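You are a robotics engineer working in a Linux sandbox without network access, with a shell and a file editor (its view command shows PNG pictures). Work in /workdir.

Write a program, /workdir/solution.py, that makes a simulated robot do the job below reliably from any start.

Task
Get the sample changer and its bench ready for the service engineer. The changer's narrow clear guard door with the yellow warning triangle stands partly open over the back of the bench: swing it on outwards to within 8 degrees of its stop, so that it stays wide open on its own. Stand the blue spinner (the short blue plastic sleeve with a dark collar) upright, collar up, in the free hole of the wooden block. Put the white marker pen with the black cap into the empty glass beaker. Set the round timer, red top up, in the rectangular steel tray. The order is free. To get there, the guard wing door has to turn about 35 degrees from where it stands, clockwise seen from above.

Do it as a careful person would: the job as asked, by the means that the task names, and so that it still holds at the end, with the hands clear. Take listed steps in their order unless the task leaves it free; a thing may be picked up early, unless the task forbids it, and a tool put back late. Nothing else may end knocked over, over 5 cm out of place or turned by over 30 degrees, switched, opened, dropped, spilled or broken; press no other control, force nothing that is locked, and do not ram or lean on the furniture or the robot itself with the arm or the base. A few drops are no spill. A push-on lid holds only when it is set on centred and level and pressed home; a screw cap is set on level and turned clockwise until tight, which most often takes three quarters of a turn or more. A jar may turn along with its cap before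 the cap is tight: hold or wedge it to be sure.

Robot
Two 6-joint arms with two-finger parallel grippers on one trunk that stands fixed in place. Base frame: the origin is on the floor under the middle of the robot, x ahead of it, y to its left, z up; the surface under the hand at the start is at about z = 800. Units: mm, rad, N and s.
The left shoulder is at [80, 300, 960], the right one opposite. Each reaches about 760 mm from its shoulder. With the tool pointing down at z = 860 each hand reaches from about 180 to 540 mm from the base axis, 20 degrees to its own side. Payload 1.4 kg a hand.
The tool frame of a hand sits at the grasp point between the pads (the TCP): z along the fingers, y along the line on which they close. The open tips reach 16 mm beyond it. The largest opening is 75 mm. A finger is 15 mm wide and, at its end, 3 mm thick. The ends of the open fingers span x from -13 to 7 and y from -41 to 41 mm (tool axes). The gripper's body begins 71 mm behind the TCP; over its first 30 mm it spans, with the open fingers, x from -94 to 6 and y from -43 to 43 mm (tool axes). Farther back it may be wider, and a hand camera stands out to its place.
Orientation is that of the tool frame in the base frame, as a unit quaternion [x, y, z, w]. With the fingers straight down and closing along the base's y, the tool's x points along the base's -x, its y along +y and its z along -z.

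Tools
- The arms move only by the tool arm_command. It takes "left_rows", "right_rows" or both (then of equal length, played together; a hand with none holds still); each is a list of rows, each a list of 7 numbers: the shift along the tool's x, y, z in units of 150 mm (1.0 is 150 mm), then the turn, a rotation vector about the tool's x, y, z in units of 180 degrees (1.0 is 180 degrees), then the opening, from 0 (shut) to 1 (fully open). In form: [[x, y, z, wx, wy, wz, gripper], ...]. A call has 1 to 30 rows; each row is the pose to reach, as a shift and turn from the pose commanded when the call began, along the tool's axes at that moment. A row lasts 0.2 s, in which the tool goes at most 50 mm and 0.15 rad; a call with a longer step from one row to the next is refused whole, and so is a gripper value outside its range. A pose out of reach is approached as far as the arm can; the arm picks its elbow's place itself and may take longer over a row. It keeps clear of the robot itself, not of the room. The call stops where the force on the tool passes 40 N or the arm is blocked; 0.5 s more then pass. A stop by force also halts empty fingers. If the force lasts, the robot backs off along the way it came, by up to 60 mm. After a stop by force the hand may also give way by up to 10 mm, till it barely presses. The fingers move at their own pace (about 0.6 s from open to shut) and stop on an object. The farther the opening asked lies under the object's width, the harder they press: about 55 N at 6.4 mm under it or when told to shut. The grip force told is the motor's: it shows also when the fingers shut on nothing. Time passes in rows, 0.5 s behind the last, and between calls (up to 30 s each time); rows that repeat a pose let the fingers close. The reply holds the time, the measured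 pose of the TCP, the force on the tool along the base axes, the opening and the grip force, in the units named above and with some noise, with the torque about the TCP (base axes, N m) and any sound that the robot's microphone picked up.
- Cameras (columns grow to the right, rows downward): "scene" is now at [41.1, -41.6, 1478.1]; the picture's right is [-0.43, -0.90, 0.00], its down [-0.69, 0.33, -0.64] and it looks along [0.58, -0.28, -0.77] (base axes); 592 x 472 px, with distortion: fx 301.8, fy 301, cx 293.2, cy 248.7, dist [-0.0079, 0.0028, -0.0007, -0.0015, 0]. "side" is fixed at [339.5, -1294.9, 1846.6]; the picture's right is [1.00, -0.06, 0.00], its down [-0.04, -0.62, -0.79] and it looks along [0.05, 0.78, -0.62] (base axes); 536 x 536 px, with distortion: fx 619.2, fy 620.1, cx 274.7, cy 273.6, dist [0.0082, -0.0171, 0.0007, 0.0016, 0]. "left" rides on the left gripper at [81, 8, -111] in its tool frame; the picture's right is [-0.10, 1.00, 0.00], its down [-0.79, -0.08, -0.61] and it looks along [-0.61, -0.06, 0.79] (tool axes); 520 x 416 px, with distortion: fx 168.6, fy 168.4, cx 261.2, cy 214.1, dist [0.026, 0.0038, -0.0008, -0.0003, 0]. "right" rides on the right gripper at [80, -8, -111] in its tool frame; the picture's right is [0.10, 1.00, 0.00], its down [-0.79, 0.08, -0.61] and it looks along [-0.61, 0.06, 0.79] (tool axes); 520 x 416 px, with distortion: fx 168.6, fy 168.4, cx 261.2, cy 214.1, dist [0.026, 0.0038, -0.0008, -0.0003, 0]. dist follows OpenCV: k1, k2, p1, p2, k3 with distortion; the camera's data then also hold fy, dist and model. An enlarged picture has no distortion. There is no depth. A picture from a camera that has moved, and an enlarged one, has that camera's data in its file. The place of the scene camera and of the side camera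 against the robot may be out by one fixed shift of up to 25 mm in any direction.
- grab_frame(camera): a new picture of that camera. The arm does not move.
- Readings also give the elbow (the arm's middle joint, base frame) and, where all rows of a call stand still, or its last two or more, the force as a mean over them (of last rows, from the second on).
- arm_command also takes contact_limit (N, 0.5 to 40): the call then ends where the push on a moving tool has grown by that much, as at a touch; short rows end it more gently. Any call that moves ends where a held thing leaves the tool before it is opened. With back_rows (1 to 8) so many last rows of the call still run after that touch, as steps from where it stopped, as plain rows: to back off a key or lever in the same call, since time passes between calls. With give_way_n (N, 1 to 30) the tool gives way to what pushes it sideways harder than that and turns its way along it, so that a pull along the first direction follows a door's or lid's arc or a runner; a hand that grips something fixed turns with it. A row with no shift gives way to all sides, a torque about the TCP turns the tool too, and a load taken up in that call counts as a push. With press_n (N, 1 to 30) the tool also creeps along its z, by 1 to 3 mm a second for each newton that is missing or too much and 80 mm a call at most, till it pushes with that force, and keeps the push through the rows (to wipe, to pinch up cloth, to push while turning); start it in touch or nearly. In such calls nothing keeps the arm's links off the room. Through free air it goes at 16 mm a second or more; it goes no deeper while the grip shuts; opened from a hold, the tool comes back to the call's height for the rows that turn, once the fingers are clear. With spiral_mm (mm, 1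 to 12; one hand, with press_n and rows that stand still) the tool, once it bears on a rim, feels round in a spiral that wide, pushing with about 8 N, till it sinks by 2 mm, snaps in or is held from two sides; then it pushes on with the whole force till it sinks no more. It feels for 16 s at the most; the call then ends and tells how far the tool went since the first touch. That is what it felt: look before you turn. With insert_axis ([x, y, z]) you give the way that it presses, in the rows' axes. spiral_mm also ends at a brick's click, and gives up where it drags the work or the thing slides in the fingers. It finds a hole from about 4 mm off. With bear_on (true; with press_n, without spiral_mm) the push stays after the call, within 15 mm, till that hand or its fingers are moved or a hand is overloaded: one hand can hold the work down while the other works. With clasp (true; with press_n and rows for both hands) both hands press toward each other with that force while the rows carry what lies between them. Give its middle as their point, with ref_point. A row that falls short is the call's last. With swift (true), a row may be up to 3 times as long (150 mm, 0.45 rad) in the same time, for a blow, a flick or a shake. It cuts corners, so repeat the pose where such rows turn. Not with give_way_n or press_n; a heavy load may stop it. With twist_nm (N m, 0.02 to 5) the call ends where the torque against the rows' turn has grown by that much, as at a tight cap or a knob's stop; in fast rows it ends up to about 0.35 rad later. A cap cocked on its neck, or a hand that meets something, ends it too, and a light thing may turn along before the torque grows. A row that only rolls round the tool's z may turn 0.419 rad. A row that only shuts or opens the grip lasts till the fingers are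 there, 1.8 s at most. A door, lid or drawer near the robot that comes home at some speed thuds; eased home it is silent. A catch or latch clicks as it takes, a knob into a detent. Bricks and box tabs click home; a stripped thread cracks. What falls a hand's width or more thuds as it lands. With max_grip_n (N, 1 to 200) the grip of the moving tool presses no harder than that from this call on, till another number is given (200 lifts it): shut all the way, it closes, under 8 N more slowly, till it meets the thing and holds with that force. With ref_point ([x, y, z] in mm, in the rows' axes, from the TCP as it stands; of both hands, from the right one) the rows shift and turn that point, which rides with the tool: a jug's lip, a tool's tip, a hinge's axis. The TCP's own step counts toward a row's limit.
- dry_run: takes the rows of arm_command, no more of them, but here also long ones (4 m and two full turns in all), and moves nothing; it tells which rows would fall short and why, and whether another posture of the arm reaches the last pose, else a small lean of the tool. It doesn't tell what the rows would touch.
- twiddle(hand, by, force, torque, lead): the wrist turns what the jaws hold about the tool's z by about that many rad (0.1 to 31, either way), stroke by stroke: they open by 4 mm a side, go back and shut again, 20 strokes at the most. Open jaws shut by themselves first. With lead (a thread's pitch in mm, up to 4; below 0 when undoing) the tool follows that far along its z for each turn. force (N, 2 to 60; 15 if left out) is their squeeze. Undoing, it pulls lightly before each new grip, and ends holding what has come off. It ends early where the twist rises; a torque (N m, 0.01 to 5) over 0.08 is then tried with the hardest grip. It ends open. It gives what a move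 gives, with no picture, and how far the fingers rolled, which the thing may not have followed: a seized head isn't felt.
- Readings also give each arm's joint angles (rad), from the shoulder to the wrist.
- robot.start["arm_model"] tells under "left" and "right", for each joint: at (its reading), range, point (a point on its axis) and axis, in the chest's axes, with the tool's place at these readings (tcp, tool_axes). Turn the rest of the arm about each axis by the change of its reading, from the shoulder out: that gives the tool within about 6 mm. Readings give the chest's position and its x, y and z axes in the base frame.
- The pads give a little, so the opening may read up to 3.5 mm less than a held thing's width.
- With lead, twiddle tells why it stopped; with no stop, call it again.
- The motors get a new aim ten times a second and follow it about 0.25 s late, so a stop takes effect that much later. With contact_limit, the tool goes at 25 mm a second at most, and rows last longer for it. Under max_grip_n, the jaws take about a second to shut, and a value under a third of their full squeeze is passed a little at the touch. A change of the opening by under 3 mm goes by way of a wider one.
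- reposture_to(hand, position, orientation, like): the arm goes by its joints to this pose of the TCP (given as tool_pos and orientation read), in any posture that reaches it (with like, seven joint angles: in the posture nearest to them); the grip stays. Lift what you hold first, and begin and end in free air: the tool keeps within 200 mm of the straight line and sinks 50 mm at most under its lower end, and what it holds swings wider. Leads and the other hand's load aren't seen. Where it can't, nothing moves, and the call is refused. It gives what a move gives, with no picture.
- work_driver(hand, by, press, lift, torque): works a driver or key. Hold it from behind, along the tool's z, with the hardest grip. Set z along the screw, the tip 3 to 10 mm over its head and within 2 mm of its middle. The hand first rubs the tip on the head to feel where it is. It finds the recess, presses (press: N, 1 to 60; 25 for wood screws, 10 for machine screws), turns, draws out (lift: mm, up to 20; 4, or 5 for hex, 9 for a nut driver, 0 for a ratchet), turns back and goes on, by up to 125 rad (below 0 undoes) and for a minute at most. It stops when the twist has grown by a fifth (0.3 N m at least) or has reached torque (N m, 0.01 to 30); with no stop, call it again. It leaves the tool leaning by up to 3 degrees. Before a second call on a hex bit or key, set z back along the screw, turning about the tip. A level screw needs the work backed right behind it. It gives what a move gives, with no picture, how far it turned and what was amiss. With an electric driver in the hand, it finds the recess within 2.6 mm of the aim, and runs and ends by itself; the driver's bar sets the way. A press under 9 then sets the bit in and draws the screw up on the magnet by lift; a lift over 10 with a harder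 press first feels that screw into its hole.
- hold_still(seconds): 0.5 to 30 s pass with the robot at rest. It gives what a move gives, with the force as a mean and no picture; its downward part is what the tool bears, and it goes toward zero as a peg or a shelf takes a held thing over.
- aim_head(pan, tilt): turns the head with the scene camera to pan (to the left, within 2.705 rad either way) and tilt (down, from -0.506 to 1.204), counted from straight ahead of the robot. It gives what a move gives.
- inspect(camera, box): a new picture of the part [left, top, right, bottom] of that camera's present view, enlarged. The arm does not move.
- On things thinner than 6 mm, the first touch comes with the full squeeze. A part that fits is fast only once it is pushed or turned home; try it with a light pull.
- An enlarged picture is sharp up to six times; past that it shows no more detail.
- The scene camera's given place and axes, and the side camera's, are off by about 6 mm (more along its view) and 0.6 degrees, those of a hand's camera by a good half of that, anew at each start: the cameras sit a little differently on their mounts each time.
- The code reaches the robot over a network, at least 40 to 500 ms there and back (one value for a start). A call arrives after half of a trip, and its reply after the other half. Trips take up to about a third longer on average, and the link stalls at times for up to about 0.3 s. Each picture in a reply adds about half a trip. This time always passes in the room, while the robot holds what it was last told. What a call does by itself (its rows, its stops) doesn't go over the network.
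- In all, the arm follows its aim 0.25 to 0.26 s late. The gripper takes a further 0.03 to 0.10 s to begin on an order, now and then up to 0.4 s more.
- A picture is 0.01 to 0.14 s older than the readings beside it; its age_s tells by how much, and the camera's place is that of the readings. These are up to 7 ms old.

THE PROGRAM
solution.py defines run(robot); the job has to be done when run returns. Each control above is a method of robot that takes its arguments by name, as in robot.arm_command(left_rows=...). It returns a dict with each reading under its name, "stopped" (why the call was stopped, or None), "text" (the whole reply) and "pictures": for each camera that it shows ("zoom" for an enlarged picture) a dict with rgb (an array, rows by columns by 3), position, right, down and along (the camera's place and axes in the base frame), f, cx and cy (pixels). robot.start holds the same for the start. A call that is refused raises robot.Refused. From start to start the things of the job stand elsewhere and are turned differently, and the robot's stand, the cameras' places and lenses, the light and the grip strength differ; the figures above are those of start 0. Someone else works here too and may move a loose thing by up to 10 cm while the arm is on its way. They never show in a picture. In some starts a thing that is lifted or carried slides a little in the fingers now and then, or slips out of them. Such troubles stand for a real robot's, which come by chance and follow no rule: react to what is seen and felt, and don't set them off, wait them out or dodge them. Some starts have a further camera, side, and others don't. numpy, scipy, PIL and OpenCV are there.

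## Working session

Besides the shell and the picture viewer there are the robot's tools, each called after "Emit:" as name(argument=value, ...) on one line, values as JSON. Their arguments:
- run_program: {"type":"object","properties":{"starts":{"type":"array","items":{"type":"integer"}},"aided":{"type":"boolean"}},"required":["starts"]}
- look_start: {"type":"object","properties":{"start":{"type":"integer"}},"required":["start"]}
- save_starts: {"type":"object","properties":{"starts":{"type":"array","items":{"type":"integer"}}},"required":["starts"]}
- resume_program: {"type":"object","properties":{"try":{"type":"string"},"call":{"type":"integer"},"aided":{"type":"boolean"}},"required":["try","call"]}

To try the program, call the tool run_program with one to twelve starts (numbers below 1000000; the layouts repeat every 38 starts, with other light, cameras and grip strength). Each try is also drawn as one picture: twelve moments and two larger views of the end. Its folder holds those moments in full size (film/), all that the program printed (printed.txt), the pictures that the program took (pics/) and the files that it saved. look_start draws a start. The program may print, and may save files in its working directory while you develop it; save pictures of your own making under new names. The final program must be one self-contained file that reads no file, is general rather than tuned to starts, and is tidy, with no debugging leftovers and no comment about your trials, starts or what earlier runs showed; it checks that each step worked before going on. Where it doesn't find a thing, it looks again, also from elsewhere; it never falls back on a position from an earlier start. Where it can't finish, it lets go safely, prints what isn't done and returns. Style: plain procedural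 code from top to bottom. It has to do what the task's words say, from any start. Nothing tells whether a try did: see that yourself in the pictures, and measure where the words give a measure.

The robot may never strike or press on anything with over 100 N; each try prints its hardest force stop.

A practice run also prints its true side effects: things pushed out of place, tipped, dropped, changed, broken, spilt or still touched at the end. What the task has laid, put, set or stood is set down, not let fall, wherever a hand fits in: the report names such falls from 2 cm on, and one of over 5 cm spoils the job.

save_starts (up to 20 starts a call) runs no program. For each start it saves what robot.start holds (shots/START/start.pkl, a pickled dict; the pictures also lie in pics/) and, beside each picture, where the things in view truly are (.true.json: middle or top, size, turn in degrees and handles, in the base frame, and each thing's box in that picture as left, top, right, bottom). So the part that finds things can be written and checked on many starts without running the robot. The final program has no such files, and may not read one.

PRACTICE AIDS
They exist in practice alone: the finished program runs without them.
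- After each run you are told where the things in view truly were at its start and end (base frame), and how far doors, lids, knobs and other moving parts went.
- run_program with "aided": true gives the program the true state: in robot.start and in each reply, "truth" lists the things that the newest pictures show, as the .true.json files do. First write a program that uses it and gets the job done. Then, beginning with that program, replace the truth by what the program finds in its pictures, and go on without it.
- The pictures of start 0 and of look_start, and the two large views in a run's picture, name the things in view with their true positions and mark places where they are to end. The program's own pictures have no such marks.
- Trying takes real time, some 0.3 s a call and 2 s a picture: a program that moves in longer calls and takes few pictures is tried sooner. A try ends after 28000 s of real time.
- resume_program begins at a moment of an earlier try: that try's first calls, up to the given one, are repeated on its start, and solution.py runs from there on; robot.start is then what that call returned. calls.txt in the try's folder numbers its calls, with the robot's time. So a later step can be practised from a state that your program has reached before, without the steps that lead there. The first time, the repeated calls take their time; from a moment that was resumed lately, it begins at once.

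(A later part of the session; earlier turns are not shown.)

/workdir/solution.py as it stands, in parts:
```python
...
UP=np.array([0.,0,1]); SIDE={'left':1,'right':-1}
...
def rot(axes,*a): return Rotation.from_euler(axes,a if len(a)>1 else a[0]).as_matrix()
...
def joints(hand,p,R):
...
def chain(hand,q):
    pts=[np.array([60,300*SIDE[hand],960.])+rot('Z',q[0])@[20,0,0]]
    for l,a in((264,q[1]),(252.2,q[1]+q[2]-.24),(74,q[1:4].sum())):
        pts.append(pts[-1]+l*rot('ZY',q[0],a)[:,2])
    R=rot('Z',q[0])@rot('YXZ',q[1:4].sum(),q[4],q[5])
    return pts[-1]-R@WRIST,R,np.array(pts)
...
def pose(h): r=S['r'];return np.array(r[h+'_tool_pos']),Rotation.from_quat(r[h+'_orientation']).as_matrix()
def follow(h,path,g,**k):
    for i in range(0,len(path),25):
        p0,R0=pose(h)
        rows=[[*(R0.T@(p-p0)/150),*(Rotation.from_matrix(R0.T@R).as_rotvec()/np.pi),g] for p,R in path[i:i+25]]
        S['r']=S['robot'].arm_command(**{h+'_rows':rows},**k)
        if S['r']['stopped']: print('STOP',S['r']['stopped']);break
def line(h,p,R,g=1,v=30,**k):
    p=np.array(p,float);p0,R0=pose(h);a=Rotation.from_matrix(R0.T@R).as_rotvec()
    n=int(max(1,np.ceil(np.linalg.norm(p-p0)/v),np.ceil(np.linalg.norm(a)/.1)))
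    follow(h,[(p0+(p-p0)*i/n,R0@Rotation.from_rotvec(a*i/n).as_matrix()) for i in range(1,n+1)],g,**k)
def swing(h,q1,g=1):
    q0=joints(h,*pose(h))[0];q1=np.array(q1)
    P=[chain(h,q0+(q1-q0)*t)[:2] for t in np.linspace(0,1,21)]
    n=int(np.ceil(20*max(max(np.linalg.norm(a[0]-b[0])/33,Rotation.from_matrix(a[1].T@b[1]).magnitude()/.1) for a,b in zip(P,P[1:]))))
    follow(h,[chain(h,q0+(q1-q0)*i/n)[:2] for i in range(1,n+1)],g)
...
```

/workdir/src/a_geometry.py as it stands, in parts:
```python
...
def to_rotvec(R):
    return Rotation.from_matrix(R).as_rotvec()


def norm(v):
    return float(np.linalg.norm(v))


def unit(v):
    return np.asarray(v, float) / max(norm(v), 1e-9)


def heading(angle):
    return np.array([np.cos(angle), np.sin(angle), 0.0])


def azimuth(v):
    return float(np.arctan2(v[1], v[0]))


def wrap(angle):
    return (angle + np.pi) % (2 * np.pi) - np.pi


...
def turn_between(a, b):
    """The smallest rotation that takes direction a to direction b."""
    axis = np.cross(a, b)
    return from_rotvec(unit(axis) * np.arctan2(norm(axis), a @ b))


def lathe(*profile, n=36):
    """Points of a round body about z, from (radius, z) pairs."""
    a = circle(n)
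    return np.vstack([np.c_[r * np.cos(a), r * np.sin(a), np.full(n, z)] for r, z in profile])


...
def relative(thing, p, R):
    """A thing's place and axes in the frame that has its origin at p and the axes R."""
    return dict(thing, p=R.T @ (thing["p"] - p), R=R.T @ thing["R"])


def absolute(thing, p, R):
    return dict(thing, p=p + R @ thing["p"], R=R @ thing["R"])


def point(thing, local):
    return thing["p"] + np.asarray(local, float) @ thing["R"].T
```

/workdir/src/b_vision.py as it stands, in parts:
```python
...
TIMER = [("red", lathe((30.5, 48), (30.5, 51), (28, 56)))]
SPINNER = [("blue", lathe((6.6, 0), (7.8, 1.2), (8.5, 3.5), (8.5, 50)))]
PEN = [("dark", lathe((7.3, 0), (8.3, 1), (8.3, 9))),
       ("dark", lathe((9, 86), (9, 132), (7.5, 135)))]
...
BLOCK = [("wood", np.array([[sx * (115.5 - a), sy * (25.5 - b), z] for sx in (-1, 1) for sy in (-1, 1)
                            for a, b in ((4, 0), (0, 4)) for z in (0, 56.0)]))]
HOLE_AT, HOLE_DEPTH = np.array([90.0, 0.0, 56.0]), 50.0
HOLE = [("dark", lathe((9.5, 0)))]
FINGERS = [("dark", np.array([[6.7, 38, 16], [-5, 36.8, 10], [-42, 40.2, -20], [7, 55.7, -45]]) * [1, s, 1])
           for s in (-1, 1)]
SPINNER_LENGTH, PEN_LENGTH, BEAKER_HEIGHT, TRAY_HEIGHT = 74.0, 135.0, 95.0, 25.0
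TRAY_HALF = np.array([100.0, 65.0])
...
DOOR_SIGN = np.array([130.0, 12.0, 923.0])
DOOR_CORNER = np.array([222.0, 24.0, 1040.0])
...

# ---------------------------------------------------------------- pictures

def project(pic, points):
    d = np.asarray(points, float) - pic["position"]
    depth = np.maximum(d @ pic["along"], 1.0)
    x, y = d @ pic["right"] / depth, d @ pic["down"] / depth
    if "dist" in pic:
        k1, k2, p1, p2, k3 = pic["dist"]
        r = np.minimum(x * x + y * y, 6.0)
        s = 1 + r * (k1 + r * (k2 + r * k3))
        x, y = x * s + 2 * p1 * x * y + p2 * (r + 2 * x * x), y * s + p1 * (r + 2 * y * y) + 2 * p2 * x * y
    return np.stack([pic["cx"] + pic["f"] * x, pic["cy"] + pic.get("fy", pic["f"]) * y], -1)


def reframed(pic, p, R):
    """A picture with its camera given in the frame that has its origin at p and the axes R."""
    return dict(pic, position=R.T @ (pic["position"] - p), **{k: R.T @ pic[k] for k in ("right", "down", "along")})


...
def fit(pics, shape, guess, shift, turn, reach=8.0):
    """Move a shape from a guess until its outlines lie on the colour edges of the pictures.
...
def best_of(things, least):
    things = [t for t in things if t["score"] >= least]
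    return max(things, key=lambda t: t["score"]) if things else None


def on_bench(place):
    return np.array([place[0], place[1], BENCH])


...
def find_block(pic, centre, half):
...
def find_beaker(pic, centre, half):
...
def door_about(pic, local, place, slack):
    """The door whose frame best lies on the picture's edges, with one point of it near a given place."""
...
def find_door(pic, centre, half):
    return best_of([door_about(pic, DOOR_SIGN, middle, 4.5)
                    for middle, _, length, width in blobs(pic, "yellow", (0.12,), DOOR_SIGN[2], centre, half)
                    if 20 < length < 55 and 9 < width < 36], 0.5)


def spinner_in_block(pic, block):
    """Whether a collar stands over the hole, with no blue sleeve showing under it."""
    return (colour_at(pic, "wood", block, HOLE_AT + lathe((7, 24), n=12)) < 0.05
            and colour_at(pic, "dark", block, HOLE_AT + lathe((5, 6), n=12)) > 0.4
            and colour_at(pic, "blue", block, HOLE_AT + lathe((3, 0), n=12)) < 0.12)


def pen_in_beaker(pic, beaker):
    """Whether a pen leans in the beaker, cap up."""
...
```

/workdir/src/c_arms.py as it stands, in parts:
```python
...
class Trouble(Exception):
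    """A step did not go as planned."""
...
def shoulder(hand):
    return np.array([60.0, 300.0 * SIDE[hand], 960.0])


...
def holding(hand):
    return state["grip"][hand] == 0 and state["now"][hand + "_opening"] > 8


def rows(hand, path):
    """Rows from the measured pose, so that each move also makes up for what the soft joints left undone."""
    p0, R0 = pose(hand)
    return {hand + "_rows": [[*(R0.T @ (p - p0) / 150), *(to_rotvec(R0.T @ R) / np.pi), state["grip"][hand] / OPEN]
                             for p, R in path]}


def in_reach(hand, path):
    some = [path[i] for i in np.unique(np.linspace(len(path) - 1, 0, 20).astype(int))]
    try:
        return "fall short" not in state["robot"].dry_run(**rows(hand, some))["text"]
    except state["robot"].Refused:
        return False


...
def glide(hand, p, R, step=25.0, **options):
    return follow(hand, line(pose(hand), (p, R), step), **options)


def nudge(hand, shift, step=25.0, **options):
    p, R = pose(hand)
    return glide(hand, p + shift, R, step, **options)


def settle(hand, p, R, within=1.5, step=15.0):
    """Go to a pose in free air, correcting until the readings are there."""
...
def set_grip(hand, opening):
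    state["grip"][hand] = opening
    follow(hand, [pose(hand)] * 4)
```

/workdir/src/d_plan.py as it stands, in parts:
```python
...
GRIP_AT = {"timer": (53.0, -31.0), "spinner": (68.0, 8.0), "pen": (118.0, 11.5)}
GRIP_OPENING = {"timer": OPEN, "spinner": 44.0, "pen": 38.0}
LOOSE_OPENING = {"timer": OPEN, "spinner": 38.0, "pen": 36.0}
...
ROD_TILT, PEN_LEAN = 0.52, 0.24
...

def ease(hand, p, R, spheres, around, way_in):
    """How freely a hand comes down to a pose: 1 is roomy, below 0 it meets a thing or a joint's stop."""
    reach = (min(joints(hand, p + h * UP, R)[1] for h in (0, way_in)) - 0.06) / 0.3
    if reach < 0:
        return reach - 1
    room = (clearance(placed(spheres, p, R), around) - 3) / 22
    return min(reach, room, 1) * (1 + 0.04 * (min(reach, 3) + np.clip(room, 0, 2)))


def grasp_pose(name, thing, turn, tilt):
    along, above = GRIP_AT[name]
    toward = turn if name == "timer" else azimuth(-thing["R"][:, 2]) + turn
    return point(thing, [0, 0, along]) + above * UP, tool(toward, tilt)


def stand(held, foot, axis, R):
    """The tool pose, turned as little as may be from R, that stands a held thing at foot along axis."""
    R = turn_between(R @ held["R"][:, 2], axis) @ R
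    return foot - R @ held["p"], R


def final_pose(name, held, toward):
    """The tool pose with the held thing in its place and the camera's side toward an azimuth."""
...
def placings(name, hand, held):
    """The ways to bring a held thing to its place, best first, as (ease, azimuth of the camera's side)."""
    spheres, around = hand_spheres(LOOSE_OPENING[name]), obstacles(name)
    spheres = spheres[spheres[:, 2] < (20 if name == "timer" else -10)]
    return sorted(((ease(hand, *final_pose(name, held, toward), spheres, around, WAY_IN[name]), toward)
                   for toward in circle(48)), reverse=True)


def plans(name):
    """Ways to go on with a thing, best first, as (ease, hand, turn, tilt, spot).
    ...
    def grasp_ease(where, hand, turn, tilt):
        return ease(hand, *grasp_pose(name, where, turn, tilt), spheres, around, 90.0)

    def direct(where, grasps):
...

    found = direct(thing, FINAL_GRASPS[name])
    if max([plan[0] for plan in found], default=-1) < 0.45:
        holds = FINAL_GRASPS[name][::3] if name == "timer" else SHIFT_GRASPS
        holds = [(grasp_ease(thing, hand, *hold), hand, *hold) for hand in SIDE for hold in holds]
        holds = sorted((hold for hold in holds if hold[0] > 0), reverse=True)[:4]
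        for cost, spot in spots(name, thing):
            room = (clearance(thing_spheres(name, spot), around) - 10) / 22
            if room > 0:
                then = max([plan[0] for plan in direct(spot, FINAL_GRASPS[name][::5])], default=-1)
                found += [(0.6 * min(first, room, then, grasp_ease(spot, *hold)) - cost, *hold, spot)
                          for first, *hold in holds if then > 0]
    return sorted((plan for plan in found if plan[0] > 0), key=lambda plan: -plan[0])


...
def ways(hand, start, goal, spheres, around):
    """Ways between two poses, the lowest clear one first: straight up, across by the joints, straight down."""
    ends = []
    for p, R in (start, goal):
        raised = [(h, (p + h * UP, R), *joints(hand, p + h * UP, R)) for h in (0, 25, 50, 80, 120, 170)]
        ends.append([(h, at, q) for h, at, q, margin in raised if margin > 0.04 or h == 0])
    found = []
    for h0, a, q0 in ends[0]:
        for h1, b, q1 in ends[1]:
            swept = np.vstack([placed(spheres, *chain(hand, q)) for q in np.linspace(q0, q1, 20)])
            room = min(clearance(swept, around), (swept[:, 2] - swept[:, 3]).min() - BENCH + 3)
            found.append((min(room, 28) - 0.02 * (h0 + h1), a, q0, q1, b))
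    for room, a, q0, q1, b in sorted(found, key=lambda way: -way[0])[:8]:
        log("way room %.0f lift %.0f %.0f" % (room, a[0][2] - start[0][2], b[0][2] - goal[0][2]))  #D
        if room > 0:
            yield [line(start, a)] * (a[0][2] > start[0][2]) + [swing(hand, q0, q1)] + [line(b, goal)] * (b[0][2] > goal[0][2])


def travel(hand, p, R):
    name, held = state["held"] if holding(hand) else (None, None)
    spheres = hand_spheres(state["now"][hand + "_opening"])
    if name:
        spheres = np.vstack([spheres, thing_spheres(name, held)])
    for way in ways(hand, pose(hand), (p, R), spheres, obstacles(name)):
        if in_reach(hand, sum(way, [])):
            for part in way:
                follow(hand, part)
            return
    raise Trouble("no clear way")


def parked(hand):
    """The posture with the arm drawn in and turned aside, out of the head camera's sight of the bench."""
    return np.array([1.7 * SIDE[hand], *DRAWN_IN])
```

```bash
cd /workdir; python3 - <<'E'
s=open('src/d_plan.py').read()
s=s.replace('''def ease(hand, p, R, spheres, around, way_in):
    """How freely a hand comes down to a pose: 1 is roomy, below 0 it meets a thing or a joint's stop."""
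    reach = (min(joints(hand, p + h * UP, R)[1] for h in (0, way_in)) - 0.06) / 0.3
''','''def hover(hand, p, R):
    """The pose to look at a grasp from: above it, and leaning less where the wrist needs that."""
    return max(((p + 90 * UP, R @ rot("Y", -back)) for back in (0.0, 0.3)), key=lambda at: min(joints(hand, *at)[1], 0.2))


def ease(hand, p, R, spheres, around, way_in):
    """How freely a hand comes down to a pose: 1 is roomy, below 0 it meets a thing or a joint's stop."""
    reach = (min(joints(hand, p + h * UP, R)[1] for h in (0, way_in)) - 0.06) / 0.2
''')
s=s.replace('''        return ease(hand, *grasp_pose(name, where, turn, tilt), spheres, around, 90.0)
''','''        p, R = grasp_pose(name, where, turn, tilt)
        score = ease(hand, p, R, spheres, around, 40.0)
        return score if score < 0 or joints(hand, *hover(hand, p, R))[1] > 0.08 else -1
''')
open('src/d_plan.py','w').write(s)
E
cat > src/e_steps.py <<'E'
# ---------------------------------------------------------------- looking

FINDERS = {"block": find_block, "timer": find_timer, "tray": find_tray, "spinner": find_spinner,
           "pen": find_pen, "beaker": find_beaker}
MIDDLE = {"block": 28, "timer": 40, "tray": 12, "spinner": 37, "pen": 67, "beaker": 70}
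VIEW_RADIUS = {"block": 190, "timer": 120, "tray": 200, "spinner": 110, "pen": 135, "beaker": 135}
HEAD_AIM = (-0.15, 0.92)


def middle_of(name, thing):
    return point(thing, [0, 0, MIDDLE[name]])


def corrected(pic, camera):
    """A picture with what has been learnt about its camera's true place."""
    shift = state["shift"][camera] if camera == "scene" else pose(camera)[1] @ state["shift"][camera]
    log_pic(pic, camera, shift)  #D
    return dict(pic, position=np.array(pic["position"], float) + shift, camera=camera)


def grab(camera):
    return corrected(state["robot"].grab_frame(camera=camera)["pictures"][camera], camera)


def zoom(camera, place, radius):
    """An enlarged picture of what lies within a radius of a place."""
    view = state["view"][camera]
    if camera != "scene":
        p, R = pose(camera)
        place = R.T @ (place - p)
    place = place - state["shift"][camera]
    size = np.array(view["rgb"].shape[1::-1], float)
    half = size * np.clip(radius * view["f"] / max((place - view["position"]) @ view["along"], 30) / size[0], 1 / 12, 0.49)
    centre = np.clip(project(view, place), half + 1, size - half - 1)
    box = [float(v) for v in (*(centre - half), *(centre + half))]
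    return corrected(state["robot"].inspect(camera=camera, box=box)["pictures"]["zoom"], camera)


def calibrate_hand_camera(hand):
    """The open fingers in the picture show how the camera sits on its mount."""
    view = state["view"][hand] = reframed(state["now"]["pictures"][hand], *pose(hand))
    fingers = fit([view], FINGERS, {"p": np.zeros(3), "R": np.eye(3)}, 5, 0, reach=7)
    state["shift"][hand] = -fingers["p"] * (fingers["score"] > 0.3 and state["now"][hand + "_opening"] > OPEN - 2)
    log("mount", hand, fingers["p"], fingers["score"])  #D


def aim_head(pan, tilt):
    state["now"] = state["robot"].aim_head(pan=pan, tilt=tilt)
    state["view"]["scene"] = state["robot"].grab_frame(camera="scene")["pictures"]["scene"]
    return corrected(state["view"]["scene"], "scene")


def recentre(shift):
    """Move the head camera's assumed place, and with it all that it has seen."""
    state["shift"]["scene"] = state["shift"]["scene"] + shift
    for name, thing in things.items():
        things[name] = dict(thing, p=thing["p"] + shift)


def look_near(name, place, half=70):
    thing = FINDERS[name](zoom("scene", place, VIEW_RADIUS[name] + half - 70), place, half + MIDDLE[name] + 60 * (name == "block"))
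    if thing and name == "block":
        thing["drop"] = thing["p"][2] - BENCH
        thing["p"] = on_bench(thing["p"])
    return thing


def find_row():
    """The block marks the back of the work space, and standing on the bench it shows the camera's true height."""
    for pan, tilt in (HEAD_AIM, (0.15, 0.85), (-0.45, 0.85)):
        rough = find_block(aim_head(pan, tilt), [520, 0], [250, 500])
        block = rough and look_near("block", middle_of("block", rough))
        if block:
            state["shift"]["scene"] = -block["drop"] * UP
            things["block"] = things["row"] = block
            log("row", block)  #D
            return True
    return False


def search(names):
    """Look over the whole work space in enlarged tiles, then closely at what seems to be each thing."""
    tiles = [on_bench(things["row"]["p"] + [-180, y, 0]) for y in (190, -130, -450)]
    tiles = [(zoom("scene", centre, 300), centre) for centre in tiles]
    for name in names:
        rough = [FINDERS[name](pic, centre, [300 if name == "block" else 190, 220]) for pic, centre in tiles]
        for guess in sorted(filter(None, rough), key=lambda thing: -thing["score"]):
            thing = look_near(name, middle_of(name, guess), 40)
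            if thing:
                things[name] = thing
                break


def survey(*names):
    """Find things with the head camera: where they last were, else anywhere, else with the head turned aside."""
    for name in names:
        thing = name in things and look_near(name, middle_of(name, things.pop(name)))
        if thing:
            things[name] = thing
    for aside in (0.0, 0.35, -0.35):
        missing = [name for name in names if name not in things]
        if missing:
            if aside:
                aim_head(HEAD_AIM[0] + aside, HEAD_AIM[1] + 0.1)
            search(missing)
            if aside:
                aim_head(*HEAD_AIM)
    log_things(names)  #D


def glance(name):
    """Look whether a thing has been moved while an arm is out; if the arm hides it, it is taken to be where it was."""
    thing = look_near(name, middle_of(name, things[name]), 150)
    moved = bool(thing) and norm(middle_of(name, thing) - middle_of(name, things[name])) > 12
    log("glance", name, thing and thing["p"] - things[name]["p"], thing and thing["score"])  #D
    if moved:
        things[name] = thing
    return moved


def rod_in_hand(name, hand, pic):
    """Measure how a rod lies between the fingers, where it may have slid or turned."""
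    held, view = state["held"][1], reframed(pic, *pose(hand))
    pinch = point(held, [0, 0, GRIP_AT[name][0]])
    guesses = [dict(held, p=pinch + rot("Y", a) @ (held["p"] - pinch), R=rot("Y", a) @ held["R"]) for a in (0, -0.2, 0.2)]
    rods = [fit([view], SHAPES[name], guess, (8, 1.5, 8), (0.03, 0.2, 0.03)) for guess in guesses]
    rods[0]["score"] += 0.05
    rod = best_of(rods, 0.4)
    log("in hand", name, [(r["p"], np.degrees(np.arcsin(r["R"][:, 2])), r["score"]) for r in rods])  #D
    if rod:
        state["held"] = (name, rod)
    return state["held"][1]


# ---------------------------------------------------------------- moving things

SHAPES = {"timer": TIMER, "spinner": SPINNER, "pen": PEN}
HOMES = {"timer": "tray", "spinner": "block", "pen": "beaker"}
WIDTHS = {"timer": (54, 67), "spinner": (12, 29), "pen": (11, 24)}


def draw_in(hand):
    """Leave the start pose: up first, as the fingers may stand in or beside something."""
    p, R = pose(hand)
    for out in (0, 25, 50, 75):
        via = p + out * heading(azimuth(p - shoulder(hand)))
        way = [line((p, R), (via, R))] * (out > 0) + [line((via, R), (via + 105 * UP, R))]
        if in_reach(hand, sum(way, [])):
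            for part in way:
                follow(hand, part)
            break
    q = joints(hand, *pose(hand))[0]
    follow(hand, swing(hand, q, [q[0], *DRAWN_IN]))
    follow(hand, swing(hand, [q[0], *DRAWN_IN], parked(hand)))


def park(hand):
    if norm(joints(hand, *pose(hand))[0] - parked(hand)) > 0.3:
        travel(hand, *chain(hand, parked(hand)))


def lower(hand, direction, most):
    """Feel the way along a direction until the tool bears on something. Tells how far it went."""
    start, R = pose(hand)
    state["now"] = state["robot"].arm_command(**rows(hand, [(start, R)] * int(most / 3.2 + 4)), press_n=3,
                                              insert_axis=[float(v) for v in R.T @ direction])
    log_move(hand, [(start + most * direction, R)], "press", True)  #D
    return float((pose(hand)[0] - start) @ direction)


def pick(name, hand, turn, tilt):
    """Come over a thing, line up on it by the hand camera, grip it and lift it."""
    set_grip(hand, OPEN)
    travel(hand, *hover(hand, *grasp_pose(name, things[name], turn, tilt)))
    place = middle_of(name, things[name])
    seen = FINDERS[name](zoom(hand, place, 130), place, 60 + MIDDLE[name])
    if not seen:
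        raise Trouble("it is not where it was seen")
    grip_point = [0, 0, GRIP_AT[name][0]]
    shift = (point(seen, grip_point) - point(things[name], grip_point)) * [1, 1, 0]
    log("far", name, seen, "shift", shift)  #D
    if norm(shift) > 16 and not state["cameras agree"]:
        park(hand)
        survey(name)
        shift = (point(seen, grip_point) - point(things.get(name, seen), grip_point)) * [1, 1, 0]
        recentre(shift * (norm(shift) < 50))
        state["cameras agree"] = True
        return False
    if norm(shift) > 30:
        raise Trouble("it has been moved")
    recentre(shift)
    state["cameras agree"] = True
    state["grip"][hand] = GRIP_OPENING[name]
    for height in (70, 62) if name == "timer" else (40, 32):
        p, R = grasp_pose(name, seen, turn, tilt)
        settle(hand, p + height * UP, R, 2.5)
        again = fit([zoom(hand, middle_of(name, seen), 60 if name != "pen" else 100)], SHAPES[name], seen, 8, (0.03, 0.03, 0.1))
        log("near", name, again, grasp_pose(name, again, turn, tilt)[0] - p)  #D
        if again["score"] < 0.4:
            raise Trouble("it is not where it was seen")
        seen = again
    p, R = grasp_pose(name, seen, turn, tilt)
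    settle(hand, p, R, 2.5, 10.0)
    log_grasp(name, hand)  #D
    held = relative(seen, *pose(hand))
    pinch = point(held, grip_point)
    R = turn_between(held["R"][:, 2], unit(held["R"][:, 2] * [1, 0, 1]))
    state["held"] = (name, dict(held, p=pinch * [1, 0, 1] + R @ (held["p"] - pinch), R=R @ held["R"]))
    state["taken from"] = pose(hand)
    set_grip(hand, 0.0)
    if not WIDTHS[name][0] < state["now"][hand + "_opening"] < WIDTHS[name][1]:
        state["grip"][hand] = OPEN
        raise Trouble("the grip missed")
    nudge(hand, 35 * UP, 12.0)
    things.pop(name)
    return True


def let_go(hand, name, away):
    """Open just enough and draw back by the given steps."""
    things[name] = absolute(state["held"][1], *pose(hand))
    set_grip(hand, LOOSE_OPENING[name])
    for step in away:
        nudge(hand, step, 12.0)


def lay_down(hand, name, p, R):
    travel(hand, p + 30 * UP, R)
    settle(hand, p + 16 * UP, R, 4)
    lower(hand, -UP, 30)
    let_go(hand, name, [50 * UP])


def go_over(name, hand, offset):
    """Carry the held thing to an offset from its place, by the best way of standing there. Gives its azimuth."""
    for score, toward in placings(name, hand, state["held"][1])[:6]:
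        p, R = final_pose(name, state["held"][1], toward)
        log("placing", score, np.degrees(wrap(toward - np.pi)))  #D
        if score > 0 and in_reach(hand, line(pose(hand), (p + offset(toward), R))[-1:]):
            travel(hand, p + offset(toward), R)
            return toward
    raise Trouble("there is no room at its place")


def place_timer(hand):
    toward = go_over("timer", hand, lambda _: 55 * UP)
    log_extra(hand)  #D
    if glance("tray"):
        return False
    p, R = final_pose("timer", state["held"][1], toward)
    settle(hand, p + 42 * UP, R, 3)
    glide(hand, p + 22 * UP, R, 8.0, contact_limit=20)
    lower(hand, -UP, 40)
    if pose(hand)[0][2] > p[2] + 22:
        nudge(hand, 40 * UP)
        return False
    let_go(hand, "timer", [70 * UP])
    return True


def place_spinner(hand):
    """Line the sleeve up over the hole, both seen in one picture, then slide it home."""
    go_over("spinner", hand, lambda _: (HOLE_DEPTH + 42) * UP)
    wide = grab(hand)
    guesses = [dict(things["block"], p=things["block"]["p"] + [x, y, 0]) for x, y in ((0, 0), (15, 0), (-15, 0), (0, 15), (0, -15))]
    block = best_of([fit([wide], BLOCK + HOLE, guess, 20, 0.07, reach=16) for guess in guesses], 0.35)
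    log("block", block and (block["p"] - things["block"]["p"], block["R"][:, 2] * 57.3, block["score"]))  #D
    if not block:
        return False
    hole = {"p": point(block, HOLE_AT), "R": block["R"]}
    for step in range(7):
        rod = absolute(state["held"][1], *pose(hand))
        pic = zoom(hand, (hole["p"] + point(rod, [0, 0, 50])) / 2, 70)
        rod = absolute(rod_in_hand("spinner", hand, pic), *pose(hand))
        hole = fit([pic], [("dark", lathe((HOLE_RADIUS, 0)))], hole, 5, 0, reach=5)
        gap = relative(rod, hole["p"], hole["R"])
        log("hole", hole["p"], hole["score"], "gap", gap["p"], gap["R"][:2, 2] * 57.3)  #D
        log_insert(hand)  #D
        if hole["score"] < 0.4:
            return False
        if norm(gap["p"][:2]) < 0.9 + 0.1 * step and gap["p"][2] < 16 and norm(gap["R"][:2, 2]) < 0.035:
            break
        glide(hand, *stand(state["held"][1], point(hole, [0, 0, 11 if step else 18]), hole["R"][:, 2], pose(hand)[1]), 10.0)
    else:
        return False
    depth = lower(hand, -UP, HOLE_DEPTH + 25) - gap["p"][2]
    log("depth", depth)  #D
    if depth < HOLE_DEPTH - 16:
        nudge(hand, (depth + 35) * UP, 8.0)
        return False
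    back = -pose(hand)[1][:, 2]
    let_go(hand, "spinner", [30 * unit(back + UP), 30 * UP])
    return True


def place_pen(hand):
    """Line the pen's foot up over the rim, both seen by the hand camera, then stand it on the bottom."""
    toward = go_over("pen", hand, lambda toward: 120 * UP + 45 * heading(toward))
    place = things["beaker"]["p"] + BEAKER_HEIGHT * UP
    pic = zoom(hand, place + 30 * UP, 120)
    held, beaker = rod_in_hand("pen", hand, pic), find_beaker(pic, place, 45)
    log("beaker", beaker and (beaker["p"] - things["beaker"]["p"], beaker["score"]))  #D
    if not beaker:
        return False
    axis = rot("ZY", toward, PEN_LEAN)[:, 2]
    rim = point(beaker, [0, 0, BEAKER_HEIGHT]) + 8 * heading(toward)
    p, R = stand(held, rim, axis, pose(hand)[1])
    settle(hand, p + 15 * axis, R, 2.5)
    glide(hand, p - 62 * axis, R, 8.0, contact_limit=20)
    lower(hand, -axis, 45)
    depth = (p - pose(hand)[0]) @ axis
    log("depth", depth)  #D
    if depth < BEAKER_HEIGHT - 28:
        glide(hand, p + 25 * axis, R, 10.0)
        return False
    let_go(hand, "pen", [40 * unit(UP - R[:, 2])])
    return True


PLACERS = {"timer": place_timer, "spinner": place_spinner, "pen": place_pen}


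def deliver(name, hand):
    """Put the held thing in its place; after a miss, draw back out of the head camera's way and look again."""
    home = HOMES[name]
    glance(home)
    for _ in range(3):
        if home in things and PLACERS[name](hand):
            return
        p, R = state["taken from"]
        travel(hand, p + 35 * UP, R)
        survey(home)
    raise Trouble("it did not go into its place")


def in_place(name):
    """Look with the head camera, the arms being out of the way, whether a thing is in its place."""
    home = HOMES[name]
    survey(home)
    if home not in things:
        return False
    if name == "timer":
        survey(name)
        return name in things and (np.abs(relative(things[name], things[home]["p"], things[home]["R"])["p"][:2]) < TRAY_HALF - 30).all()
    if name == "spinner":
        done = spinner_in_block(zoom("scene", point(things[home], HOLE_AT), 100), things[home])
    else:
        done = pen_in_beaker(zoom("scene", middle_of(home, things[home]), 135), things[home])
    if done:
        things["filled " + home] = things[home]
        things.pop(name, None)
    else:
        things.pop("filled " + home, None)
        survey(name)
    return done


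def recover(name, hand):
    """After trouble, lay down what is still held where it was taken from, and rise clear."""
    try:
        if holding(hand):
            lay_down(hand, name, *state["taken from"])
        else:
            state["grip"][hand] = max(state["now"][hand + "_opening"], GRIP_OPENING[name])
            nudge(hand, 45 * UP, 12.0)
    except (Trouble, state["robot"].Refused) as trouble:
        print(f"{name}: {trouble}")


def put_away(name):
    for attempt in range(8):
        if attempt and in_place(name):
            return True
        options = plans(name) if name in things and HOMES[name] in things else []
        if not options:
            continue
        _, hand, turn, tilt, spot = options[0]
        log("plan", name, options[0][:4], spot and spot["p"])  #D
        try:
            if pick(name, hand, turn, tilt):
                if spot:
                    p, R = grasp_pose(name, spot, turn, tilt)
                    lay_down(hand, name, p, R)
                else:
                    deliver(name, hand)
        except (Trouble, state["robot"].Refused) as trouble:
            print(f"{name}: {trouble}")
            recover(name, hand)
        park(hand)
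    return in_place(name)


# ---------------------------------------------------------------- the door

DOOR_TURN = np.radians(35)


def door_pose(door, turned, toward, clear=0.0, back=0.0):
    """The tool level and rolled, the flat side of its shut fingers behind the door's free edge."""
    corner = door["p"] + rot("Z", -turned) @ door["R"] @ DOOR_CORNER
    left = heading(toward + np.pi / 2)
    return corner + (22 - back) * heading(toward) - (7 + clear) * left, np.c_[left, UP, heading(toward)]


def push_door(door, rest):
    """Reach in behind the door and lead it round its hinge until it meets its stop."""
    hand = "right"

    def margin(toward):
        return min(joints(hand, *door_pose(door, turned, toward, clear))[1] for turned, clear in ((0, 35), (0, 0), (rest, 0)))

    toward = max(np.radians(np.arange(24, 0, -3)), key=lambda toward: min(margin(toward), 0.15))
    log("door", np.degrees(toward), margin(toward))  #D
    set_grip(hand, 1.0)
    travel(hand, *door_pose(door, 0, toward, 35, 90))
    settle(hand, *door_pose(door, 0, toward, 35, 90), 4)
    glide(hand, *door_pose(door, 0, toward, 35), 10.0)
    glide(hand, *door_pose(door, 0, toward), 6.0)
    follow(hand, [door_pose(door, turned, toward) for turned in np.arange(0, rest - 0.15, 0.025)])
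    follow(hand, [door_pose(door, turned, toward) for turned in np.arange(max(rest - 0.15, 0), rest + 0.14, 0.015)], contact_limit=12)
    R = pose(hand)[1]
    nudge(hand, -25 * R[:, 0], 8.0)
    nudge(hand, -100 * R[:, 2])
    park(hand)


def open_door():
    place = things["row"]["p"] + [220, -50, 150]
    door = find_door(zoom("scene", place, 280), place, 200)
    log("door", door)  #D
    if not door:
        return False
    first, turned = door, 0.0
    for _ in range(3):
        push_door(door, DOOR_TURN - turned)
        door = door_about(zoom("scene", point(door, DOOR_SIGN), 240), np.zeros(3), first["p"], 3.0)
        turned = wrap(azimuth(first["R"][:, 0]) - azimuth(door["R"][:, 0]))
        log("door", door, np.degrees(turned))  #D
        if turned > DOOR_TURN - np.radians(4.5):
            return True
    return False


# ---------------------------------------------------------------- the job

def run(robot):
    things.clear()
    state.clear()
    state.update({"robot": robot, "now": robot.start, "grip": dict.fromkeys(SIDE, OPEN), "view": {},
                  "shift": {"scene": np.zeros(3)}, "cameras agree": False})
    log_start(robot)  #D
    for hand in SIDE:
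        calibrate_hand_camera(hand)
    for hand in SIDE:
        draw_in(hand)
    if not find_row():
        print("Not done: the bench's things were not found.")
        return
    survey("timer", "tray", "spinner", "pen", "beaker")
    left = [name for name in HOMES if not put_away(name)]
    if not open_door():
        left.append("door")
    print("Not done: " + ", ".join(left) if left else "All done.")
E
python3 - <<'E'
s=open('/workdir/src/b_vision.py').read()
s=s.replace('''HOLE_AT, HOLE_DEPTH = np.array([90.0, 0.0, 56.0]), 50.0
HOLE = [("dark", lathe((9.5, 0)))]''','''HOLE_AT, HOLE_DEPTH, HOLE_RADIUS = np.array([90.0, 0.0, 56.0]), 50.0, 9.5
HOLE = [("dark", HOLE_AT + lathe((HOLE_RADIUS, 0)))]''')
open('/workdir/src/b_vision.py','w').write(s)
E
cat > debug.py <<'E'


# ---- development only
import pickle, traceback
DBG = {"pics": [], "truth": {}, "calls": 0}
np.set_printoptions(precision=1, suppress=True, linewidth=220)


def fmt(x):
    if isinstance(x, dict) and "p" in x:
        return "{p %s x %s z %s s %.2f}" % (x["p"], x["R"][:, 0] * 57.3, x["R"][:, 2] * 57.3, x.get("score", 0))
    if isinstance(x, (float, np.floating)): return "%.2f" % x
    if isinstance(x, (list, tuple)): return "(" + " ".join(fmt(v) for v in x) + ")"
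    return str(x)


def log(*a):
    print("[%d %.0f]" % (DBG["calls"], state["now"]["time"]), *[fmt(x) for x in a])


def log_move(hand, part, options, full=False):
    n = state["now"]; p, R = pose(hand)
    print("    #%d mv %s n%d to %s err %s rot %.1f F %s open %.1f %s %s" % (DBG["calls"], hand[0], len(part), part[-1][0], p - part[-1][0], 57.3 * norm(to_rotvec(R.T @ part[-1][1])),
          np.array(n[hand + "_ft_force"]), n[hand + "_opening"], options or "", n["stopped"] or ""))
    extra = [l for l in n["text"].split("\n") if not l.startswith(("left_", "right_", "chest", "time", "head"))]
    if extra: print("       ", extra)


def log_pic(pic, camera, shift):
    DBG["pics"].append(dict(call=DBG["calls"], camera=camera, shift=shift, pose=None if camera == "scene" else pose(camera), things=dict(things), held=state.get("held"), truth=dict(DBG["truth"])))


NAMES = {"timer": "kitchen timer", "tray": "parts tray", "spinner": "spare spinner", "pen": "marker pen", "beaker": "lab beaker"}


def log_things(names):
    for n in names:
        t = DBG["truth"].get(NAMES.get(n)); c = things.get(n)
        log("seen", n, c, "err", None if not (t and c) else (middle_of(n, c) - t["centre"])[:2])


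def log_grasp(name, hand):
    t = DBG["truth"].get(NAMES[name])
    log("grasp", name, pose(hand)[0], "truth", t and t["centre"])


def log_extra(hand):
    grab(hand)


def log_insert(hand):
    t = DBG["truth"].get("spare spinner"); h = DBG["truth"].get("free spinner block hole")
    if t and h: log("truth spinner", np.array(t["centre"]) - h["top"], t["tilt"], t["yaw"], t["foot_top_z"])


class Spy:
    def __init__(self, robot): self.r = robot; self.Refused = robot.Refused; self.start = robot.start
    def __getattr__(self, k):
        def call(**a):
            DBG["calls"] += 1
            r = getattr(self.r, k)(**a)
            for t in r.get("truth") or []: DBG["truth"][t["name"]] = t
            if k == "dry_run" and "fall short" in r["text"]: print("    dry:", r["text"][:300])
            return r
        return call


def log_start(robot):
    DBG.update(pics=[], truth={t["name"]: t for t in robot.start.get("truth") or []}, calls=0)
    state["robot"] = Spy(robot)


_run = run


def run(robot):
    try:
        _run(robot)
    except Exception:
        print(traceback.format_exc())
    pickle.dump(DBG["pics"], open("dbg.pkl", "wb"))
    print("." * 1500)
E
cat > build.py <<'E'
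import glob,sys,re
s=''.join(open(f).read() for f in sorted(glob.glob('/workdir/src/*.py')))
if 'final' in sys.argv: s=''.join(l for l in s.splitlines(True) if not l.rstrip().endswith('#D'))
else: s+=open('/workdir/debug.py').read()
open('/workdir/solution.py','w').write(s)
compile(s,'solution.py','exec')
print(len(s.splitlines()),'lines')
E
python3 build.py; python3 t14.py | cut -c1-210 | head -12
```

```text
1293 lines
 0  | tim 1.05 r t120/-17 pl 1.17@22 | spi 0.59 r t180/-17 ->[-12. -50.] az-20 then spi 1.14 r t0/30 pl 1.16@38 | pen 0.66 r t180/-17 ->[40.  0.] az130 then pen 1.16 r t0/30 pl 1.16@90 1.0s
 1  | tim 1.09 r t135/-17 pl 1.18@-60 | spi 0.54 r t180/-17 ->[-12. -50.] az-20 then spi 1.10 r t0/30 pl 1.16@38 | pen 0.65 r t180/-17 ->[ 0. 50.] az50 then pen 1.16 l t0/30 pl 1.16@-68 0.7s
 2  | tim 1.08 r t150/-17 pl 1.17@38 | spi 0.52 r t0/30 pl 1.16@38 | pen 1.11 l t0/30 pl 1.11@30 0.2s
 3  | tim 1.09 r t120/-17 pl 1.18@-68 | spi 0.59 r t180/-17 ->[-12. -50.] az-20 then spi 1.16 r t0/30 pl 1.16@38 | pen 0.67 r t180/-17 ->[ 0. -0.] az30 then pen 1.16 l t0/30 pl 1.16@-15 0.9s
 4  | tim 1.09 r t180/-17 pl 1.18@-15 | spi 0.89 r t0/30 pl 1.16@38 | pen 0.86 l t0/30 pl 1.10@-52 0.1s
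 5  | tim 1.06 r t135/-17 pl 1.15@8 | spi 0.52 r t0/30 pl 1.16@38 | pen 1.12 l t0/30 pl 1.12@15 0.2s
 6  | tim 1.09 r t150/-17 pl 1.18@8 | spi 0.59 r t180/-17 ->[-12. -50.] az-20 then spi 1.16 r t0/30 pl 1.16@30 | pen 0.67 r t180/-17 ->[ 0. -0.] az30 then pen 1.16 l t0/30 pl 1.16@-8 1.0s
 7  | tim 1.08 r t165/-17 pl 1.17@45 | spi 0.89 r t0/30 pl 1.16@38 | pen 1.11 l t0/30 pl 1.11@-38 0.1s
 8  | tim 1.09 r t120/-17 pl 1.18@-15 | spi 0.59 r t180/-17 ->[-12. -50.] az-20 then spi 1.16 r t0/30 pl 1.16@38 | pen 0.66 r t180/-17 ->[0. 0.] az50 then pen 1.14 l t0/30 pl 1.16@-8 1.0s
 9  | tim 1.09 r t120/-17 pl 1.18@45 | spi 0.59 r t180/-17 ->[-12. -50.] az-20 then spi 1.16 r t0/30 pl 1.16@38 | pen 0.66 r t180/-17 ->[40.  0.] az130 then pen 1.16 r t0/30 pl 1.16@90 1.0s
10  | tim 1.08 r t135/-17 pl 1.17@15 | spi 0.59 r t180/-17 ->[-12. -50.] az-20 then spi 1.16 r t0/30 pl 1.16@38 | pen 0.66 l t0/-17 ->[40.  0.] az130 then pen 1.16 r t0/30 pl 1.16@90 1.0s
11  | tim 1.08 r t165/-17 pl 1.17@-75 | spi 0.89 r t0/30 pl 1.16@38 | pen 1.10 l t0/30 pl 1.10@38 0.2s
```

Emit:
run_program(starts=[4], aided=true)

```text
start 4: the program ran to its end; ended at 39 s after 34 calls; force stops 0; side effects: none; picture: runs/008_start4/film.png
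truly, at the start (base frame, mm): guard wing door middle [761.0, 92.0, 1194.0], turned to 65.0 degrees (shut 0.0, open 100.0); spare spinner middle [313.0, 151.0, 811.0], turned -90.0 degrees; free spinner block hole top [520.0, 60.0, 806.0], turned -90.0 degrees; marker pen middle [270.0, 270.0, 809.0], turned -90.0 degrees; lab beaker middle [360.0, 240.0, 847.0], turned 45.0 degrees; kitchen timer middle [374.0, 32.0, 817.0], turned -16.0 degrees; parts tray middle [352.0, -257.0, 812.0], turned 74.0 degrees; vial cap middle [535.0, -278.0, 861.0], turned -90.0 degrees; sample vial middle [535.0, -278.0, 834.0], turned -90.0 degrees; vial cap middle [535.0, -232.0, 861.0], turned -90.0 degrees; sample vial middle [535.0, -232.0, 834.0], turned -90.0 degrees; vial cap middle [535.0, -186.0, 861.0], turned -90.0 degrees; vial rack middle [560.0, -255.0, 812.0], turned -90.0 degrees; sample vial middle [535.0, -186.0, 834.0], turned -90.0 degrees; vial cap middle [585.0, -278.0, 861.0], turned -90.0 degrees; sample vial middle [585.0, -278.0, 834.0], turned -90.0 degrees
truly, at the end (base frame, mm): guard wing door middle [761.0, 92.0, 1194.0], turned to 65.0 degrees (shut 0.0, open 100.0); spare spinner middle [313.0, 151.0, 811.0], turned -90.0 degrees; free spinner block hole top [520.0, 60.0, 806.0], turned -90.0 degrees; marker pen middle [270.0, 270.0, 809.0], turned -90.0 degrees; lab beaker middle [360.0, 240.0, 847.0], turned 45.0 degrees; kitchen timer middle [374.0, 32.0, 817.0], turned -16.0 degrees; parts tray middle [352.0, -257.0, 812.0], turned 74.0 degrees
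truly, parts that move: guard wing door turns from 0 (shut) to 100 (open) degrees: 65 at the start, 65 to 65 on the way, 65 at the end
 "solution.py", line 1289, in run
    _run(robot)
    ~~~~^^^^^^^
  File "solution.py", line 1208, in run
    left = [name for name in HOMES if not put_away(name)]
                                          ~~~~~~~~^^^^^^
  File "solution.py", line 1128, in put_away
    if pick(name, hand, turn, tilt):
       ~~~~^^^^^^^^^^^^^^^^^^^^^^^^
  File "solution.py", line 922, in pick
    travel(hand, *hover(hand, *grasp_pose(name, things[name], turn, tilt)))
    ~~~~~~^^^^^^^^^^^^^^^^^^^^^^^^^^^^^^^^^^^^^^^^^^^^^^^^^^^^^^^^^^^^^^^^^
  File "solution.py", line 736, in travel
    for way in ways(hand, pose(hand), (p, R), spheres, obstacles(name)):
               ~~~~^^^^^^^^^^^^^^^^^^^^^^^^^^^^^^^^^^^^^^^^^^^^^^^^^^^^
  File "solution.py", line 728, in ways
    yield [line(start, a)] * (a[0][2] > start[0][2]) + [swing(hand, q0, q1)] + [line(b, goal)] * (b[0][2] > goal[0][2])
          ~~~~~~~~~~~~~~~~~^~~~~~~~~~~~~~~~~~~~~~~~~
TypeError: can't multiply sequence by non-int of type 'numpy.bool'

..................................................................................................................................................................................................................................................................................................................................................................................................................................................................................................................................................................................................................................................................................................................................................................................................................................................................................................................................................................................................................................................................................................................................................................................................................................................................................................................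..........................................................................................................................................................................................................................................
```

```bash
cd /workdir; python3 - <<'E'
s=open('src/d_plan.py').read()
s=s.replace('''            found.append((min(room, 28) - 0.02 * (h0 + h1), a, q0, q1, b))
    for room, a, q0, q1, b in sorted(found, key=lambda way: -way[0])[:8]:
        log("way room %.0f lift %.0f %.0f" % (room, a[0][2] - start[0][2], b[0][2] - goal[0][2]))  #D
        if room > 0:
            yield [line(start, a)] * (a[0][2] > start[0][2]) + [swing(hand, q0, q1)] + [line(b, goal)] * (b[0][2] > goal[0][2])
''','''            if room > 0:
                found.append((min(room, 28) - 0.02 * (h0 + h1), (h0, a, q0), (h1, b, q1)))
    for room, (h0, a, q0), (h1, b, q1) in sorted(found, key=lambda way: -way[0])[:8]:
        log("way room %.0f lift %.0f %.0f" % (room, h0, h1))  #D
        yield [line(start, a) if h0 else [], swing(hand, q0, q1), line(b, goal) if h1 else []]
''')
open('src/d_plan.py','w').write(s)
E
sed -i 's/print("." \* 1500)/print(" " * 1500)/' debug.py; python3 build.py; cat runs/008_start4/printed.txt | cut -c1-200 | head -40
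```

```text
1293 lines
[0 0] mount left [ 2.6  0.8 -2.3] 0.60
[0 0] mount right [-0.4  1.4  4.2] 0.63
    #2 mv l n5 to [301.6 245.8 990.2] err [-0.6  1.2 -4.1] rot 0.9 F [-1.8  0.8 -3.4] open 74.9  
        ["left joints allow a turn about the tool's z of: [2.443, -1.92]"]
    #3 mv l n7 to [ 315.   251.8 1084.1] err [-1.   0.4  5. ] rot 0.9 F [2.2 0.  1.3] open 74.9  
        ["left joints allow a turn about the tool's z of: [2.094, -2.094]"]
    #4 mv l n21 to [  26.6  557.4 1084.1] err [ 4.8  4.4 -0.7] rot 1.0 F [1.  2.2 1.2] open 74.9  
        ["left joints allow a turn about the tool's z of: [2.094, -2.094]"]
    #6 mv r n5 to [ 397.3 -303.3  989.5] err [-0.2  0.  -3.1] rot 0.5 F [ 2.2 -0.1 -0.9] open 74.9  
        ["right joints allow a turn about the tool's z of: [2.094, -2.094]"]
    #7 mv r n6 to [ 319.5 -301.6 1084.1] err [-0.1 -0.5  1.9] rot 0.3 F [1.5 0.7 5. ] open 74.9  
        ["right joints allow a turn about the tool's z of: [2.094, -2.094]"]
    #8 mv r n19 to [  26.6 -557.4 1084.1] err [ 2.  -0.6 -0.7] rot 0.5 F [ 1.5 -1.   1.2] open 74.9  
        ["right joints allow a turn about the tool's z of: [2.094, -2.094]"]
[11 19] row {p [517.5 154.2 800. ] x [  0.1 -57.3   0. ] z [ 0.   0.  57.3] s 0.87}
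[33 37] seen timer {p [372.5  36.6 800. ] x [57.3 -0.7  0. ] z [-0.  -0.  57.3] s 0.95} err [-1.5  4.6]
[33 37] seen tray {p [ 349.5 -255.8  800. ] x [15.5 55.2  0. ] z [ 0.   0.  57.3] s 0.71} err [-2.5  1.2]
[33 37] seen spinner {p [348.  154.3 808. ] x [ -5.1   0.1 -57.1] z [-57.1   1.1   5.2] s 0.78} err [-1.8  4. ]
[33 37] seen pen {p [266.7 120.9 809. ] x [  0.    0.  -57.3] z [ 0.7 57.3  0. ] s 0.58} err [ -2.4 -82.1]
[33 37] seen beaker {p [358.8 245.3 800. ] x [57.  -5.6  0. ] z [-0.  -0.  57.3] s 0.73} err [-1.2  5.3]
[33 37] plan timer (1.09 right 3.14 -0.30) None
    #34 mv r n4 to [  28.1 -557.8 1083.5] err [0. 0. 0.] rot 0.0 F [ 0.8 -0.9  0.3] open 74.9  
        ["right joints allow a turn about the tool's z of: [2.094, -2.094]"]
[34 39] way room 28 lift 0 0
Traceback (most recent call last):
  File "solution.py", line 1289, in run
    _run(robot)
    ~~~~^^^^^^^
  File "solution.py", line 1208, in run
    left = [name for name in HOMES if not put_away(name)]
                                          ~~~~~~~~^^^^^^
  File "solution.py", line 1128, in put_away
    if pick(name, hand, turn, tilt):
       ~~~~^^^^^^^^^^^^^^^^^^^^^^^^
  File "solution.py", line 922, in pick
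    travel(hand, *hover(hand, *grasp_pose(name, things[name], turn, tilt)))
    ~~~~~~^^^^^^^^^^^^^^^^^^^^^^^^^^^^^^^^^^^^^^^^^^^^^^^^^^^^^^^^^^^^^^^^^
  File "solution.py", line 736, in travel
    for way in ways(hand, pose(hand), (p, R), spheres, obstacles(name)):
               ~~~~^^^^^^^^^^^^^^^^^^^^^^^^^^^^^^^^^^^^^^^^^^^^^^^^^^^^
```

Emit:
run_program(starts=[4], aided=true)

```text
start 4: the program ran to its end; ended at 449 s after 503 calls; force stops 0; side effects: none; picture: runs/009_start4/film.png
truly, at the start (base frame, mm): guard wing door middle [761.0, 92.0, 1194.0], turned to 65.0 degrees (shut 0.0, open 100.0); spare spinner middle [313.0, 151.0, 811.0], turned -90.0 degrees; free spinner block hole top [520.0, 60.0, 806.0], turned -90.0 degrees; marker pen middle [270.0, 270.0, 809.0], turned -90.0 degrees; lab beaker middle [360.0, 240.0, 847.0], turned 45.0 degrees; kitchen timer middle [374.0, 32.0, 817.0], turned -16.0 degrees; parts tray middle [352.0, -257.0, 812.0], turned 74.0 degrees; vial cap middle [535.0, -278.0, 861.0], turned -90.0 degrees; sample vial middle [535.0, -278.0, 834.0], turned -90.0 degrees; vial cap middle [535.0, -232.0, 861.0], turned -90.0 degrees; sample vial middle [535.0, -232.0, 834.0], turned -90.0 degrees; vial cap middle [535.0, -186.0, 861.0], turned -90.0 degrees; vial rack middle [560.0, -255.0, 812.0], turned -90.0 degrees; sample vial middle [535.0, -186.0, 834.0], turned -90.0 degrees; vial cap middle [585.0, -278.0, 861.0], turned -90.0 degrees; sample vial middle [585.0, -278.0, 834.0], turned -90.0 degrees
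truly, at the end (base frame, mm): guard wing door middle [709.0, 143.0, 1194.0], turned to 100.0 degrees (shut 0.0, open 100.0); spare spinner middle [313.0, 151.0, 811.0], turned -90.0 degrees; free spinner block hole top [520.0, 60.0, 806.0], turned -90.0 degrees; marker pen middle [270.0, 270.0, 809.0], turned -90.0 degrees; lab beaker middle [360.0, 240.0, 847.0], turned 45.0 degrees; kitchen timer middle [372.0, 33.0, 817.0], turned -16.0 degrees; parts tray middle [352.0, -257.0, 812.0], turned 74.0 degrees
truly, parts that move: guard wing door turns from 0 (shut) to 100 (open) degrees: 65 at the start, 65 to 100 on the way, 100 at the end; dial turns from 0 (shut) to 355 (open) degrees: 0 at the start, 0 to 0 on the way, 0 at the end; mixer switch turns from -12 (shut) to 12 (open) degrees: -12 at the start, -12 to -12 on the way, -12 at the end; rubber mixer cup slides from 0 (shut) to 4 (open) mm: -0 at the start, -0 to -0 on the way, -0 at the end; lock key slides from 0 (shut) to 3 (open) mm: -0 at the start, -0 to -0 on the way, -0 at the end; console power switch turns from -12 (shut) to 12 (open) degrees: 12 at the start, 12 to 12 on the way, 12 at the end; tune key slides from 0 (shut) to 3 (open) mm: -0 at the start, -0 to -0 on the way, -0 at the end
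 on the tool changed by as much as was asked; the commanded pose now lies on the row's line, as far along as the tool got"]
    #498 mv r n4 to [ 649.5   74.6 1039.5] err [ -1.    5.  -11.7] rot 1.2 F [ 4.5  4.3 -1.1] open 0.0  
        ["right joints allow a turn about the tool's z of: [0.349, -3.491]"]
    #499 mv r n4 to [ 554.4   45.7 1027.9] err [ 1.9 -1.2  4. ] rot 0.5 F [ 6.4  3.5 -1.2] open 0.0  
        ["right joints allow a turn about the tool's z of: [0.349, -3.491]"]
[499 437] way room 28 lift 0 0
    #501 mv r n25 to [ 437.5 -590.2 1048.1] err [ 0.  -1.7 -6. ] rot 1.0 F [ 0.9  0.7 -1.1] open 0.0  
        ["right joints allow a turn about the tool's z of: [1.222, -2.793]"]
    #502 mv r n20 to [  26.6 -557.4 1084.1] err [-2.  -2.   1.1] rot 0.2 F [-1.1 -2.4  1.4] open 0.0  
        ["right joints allow a turn about the tool's z of: [2.269, -2.094]"]
[503 448] door {p [813.4 211.    0. ] x [-52.3 -23.3   0. ] z [ 0.   0.  57.3] s 0.84} 35.00
Not done: timer, spinner, pen
```

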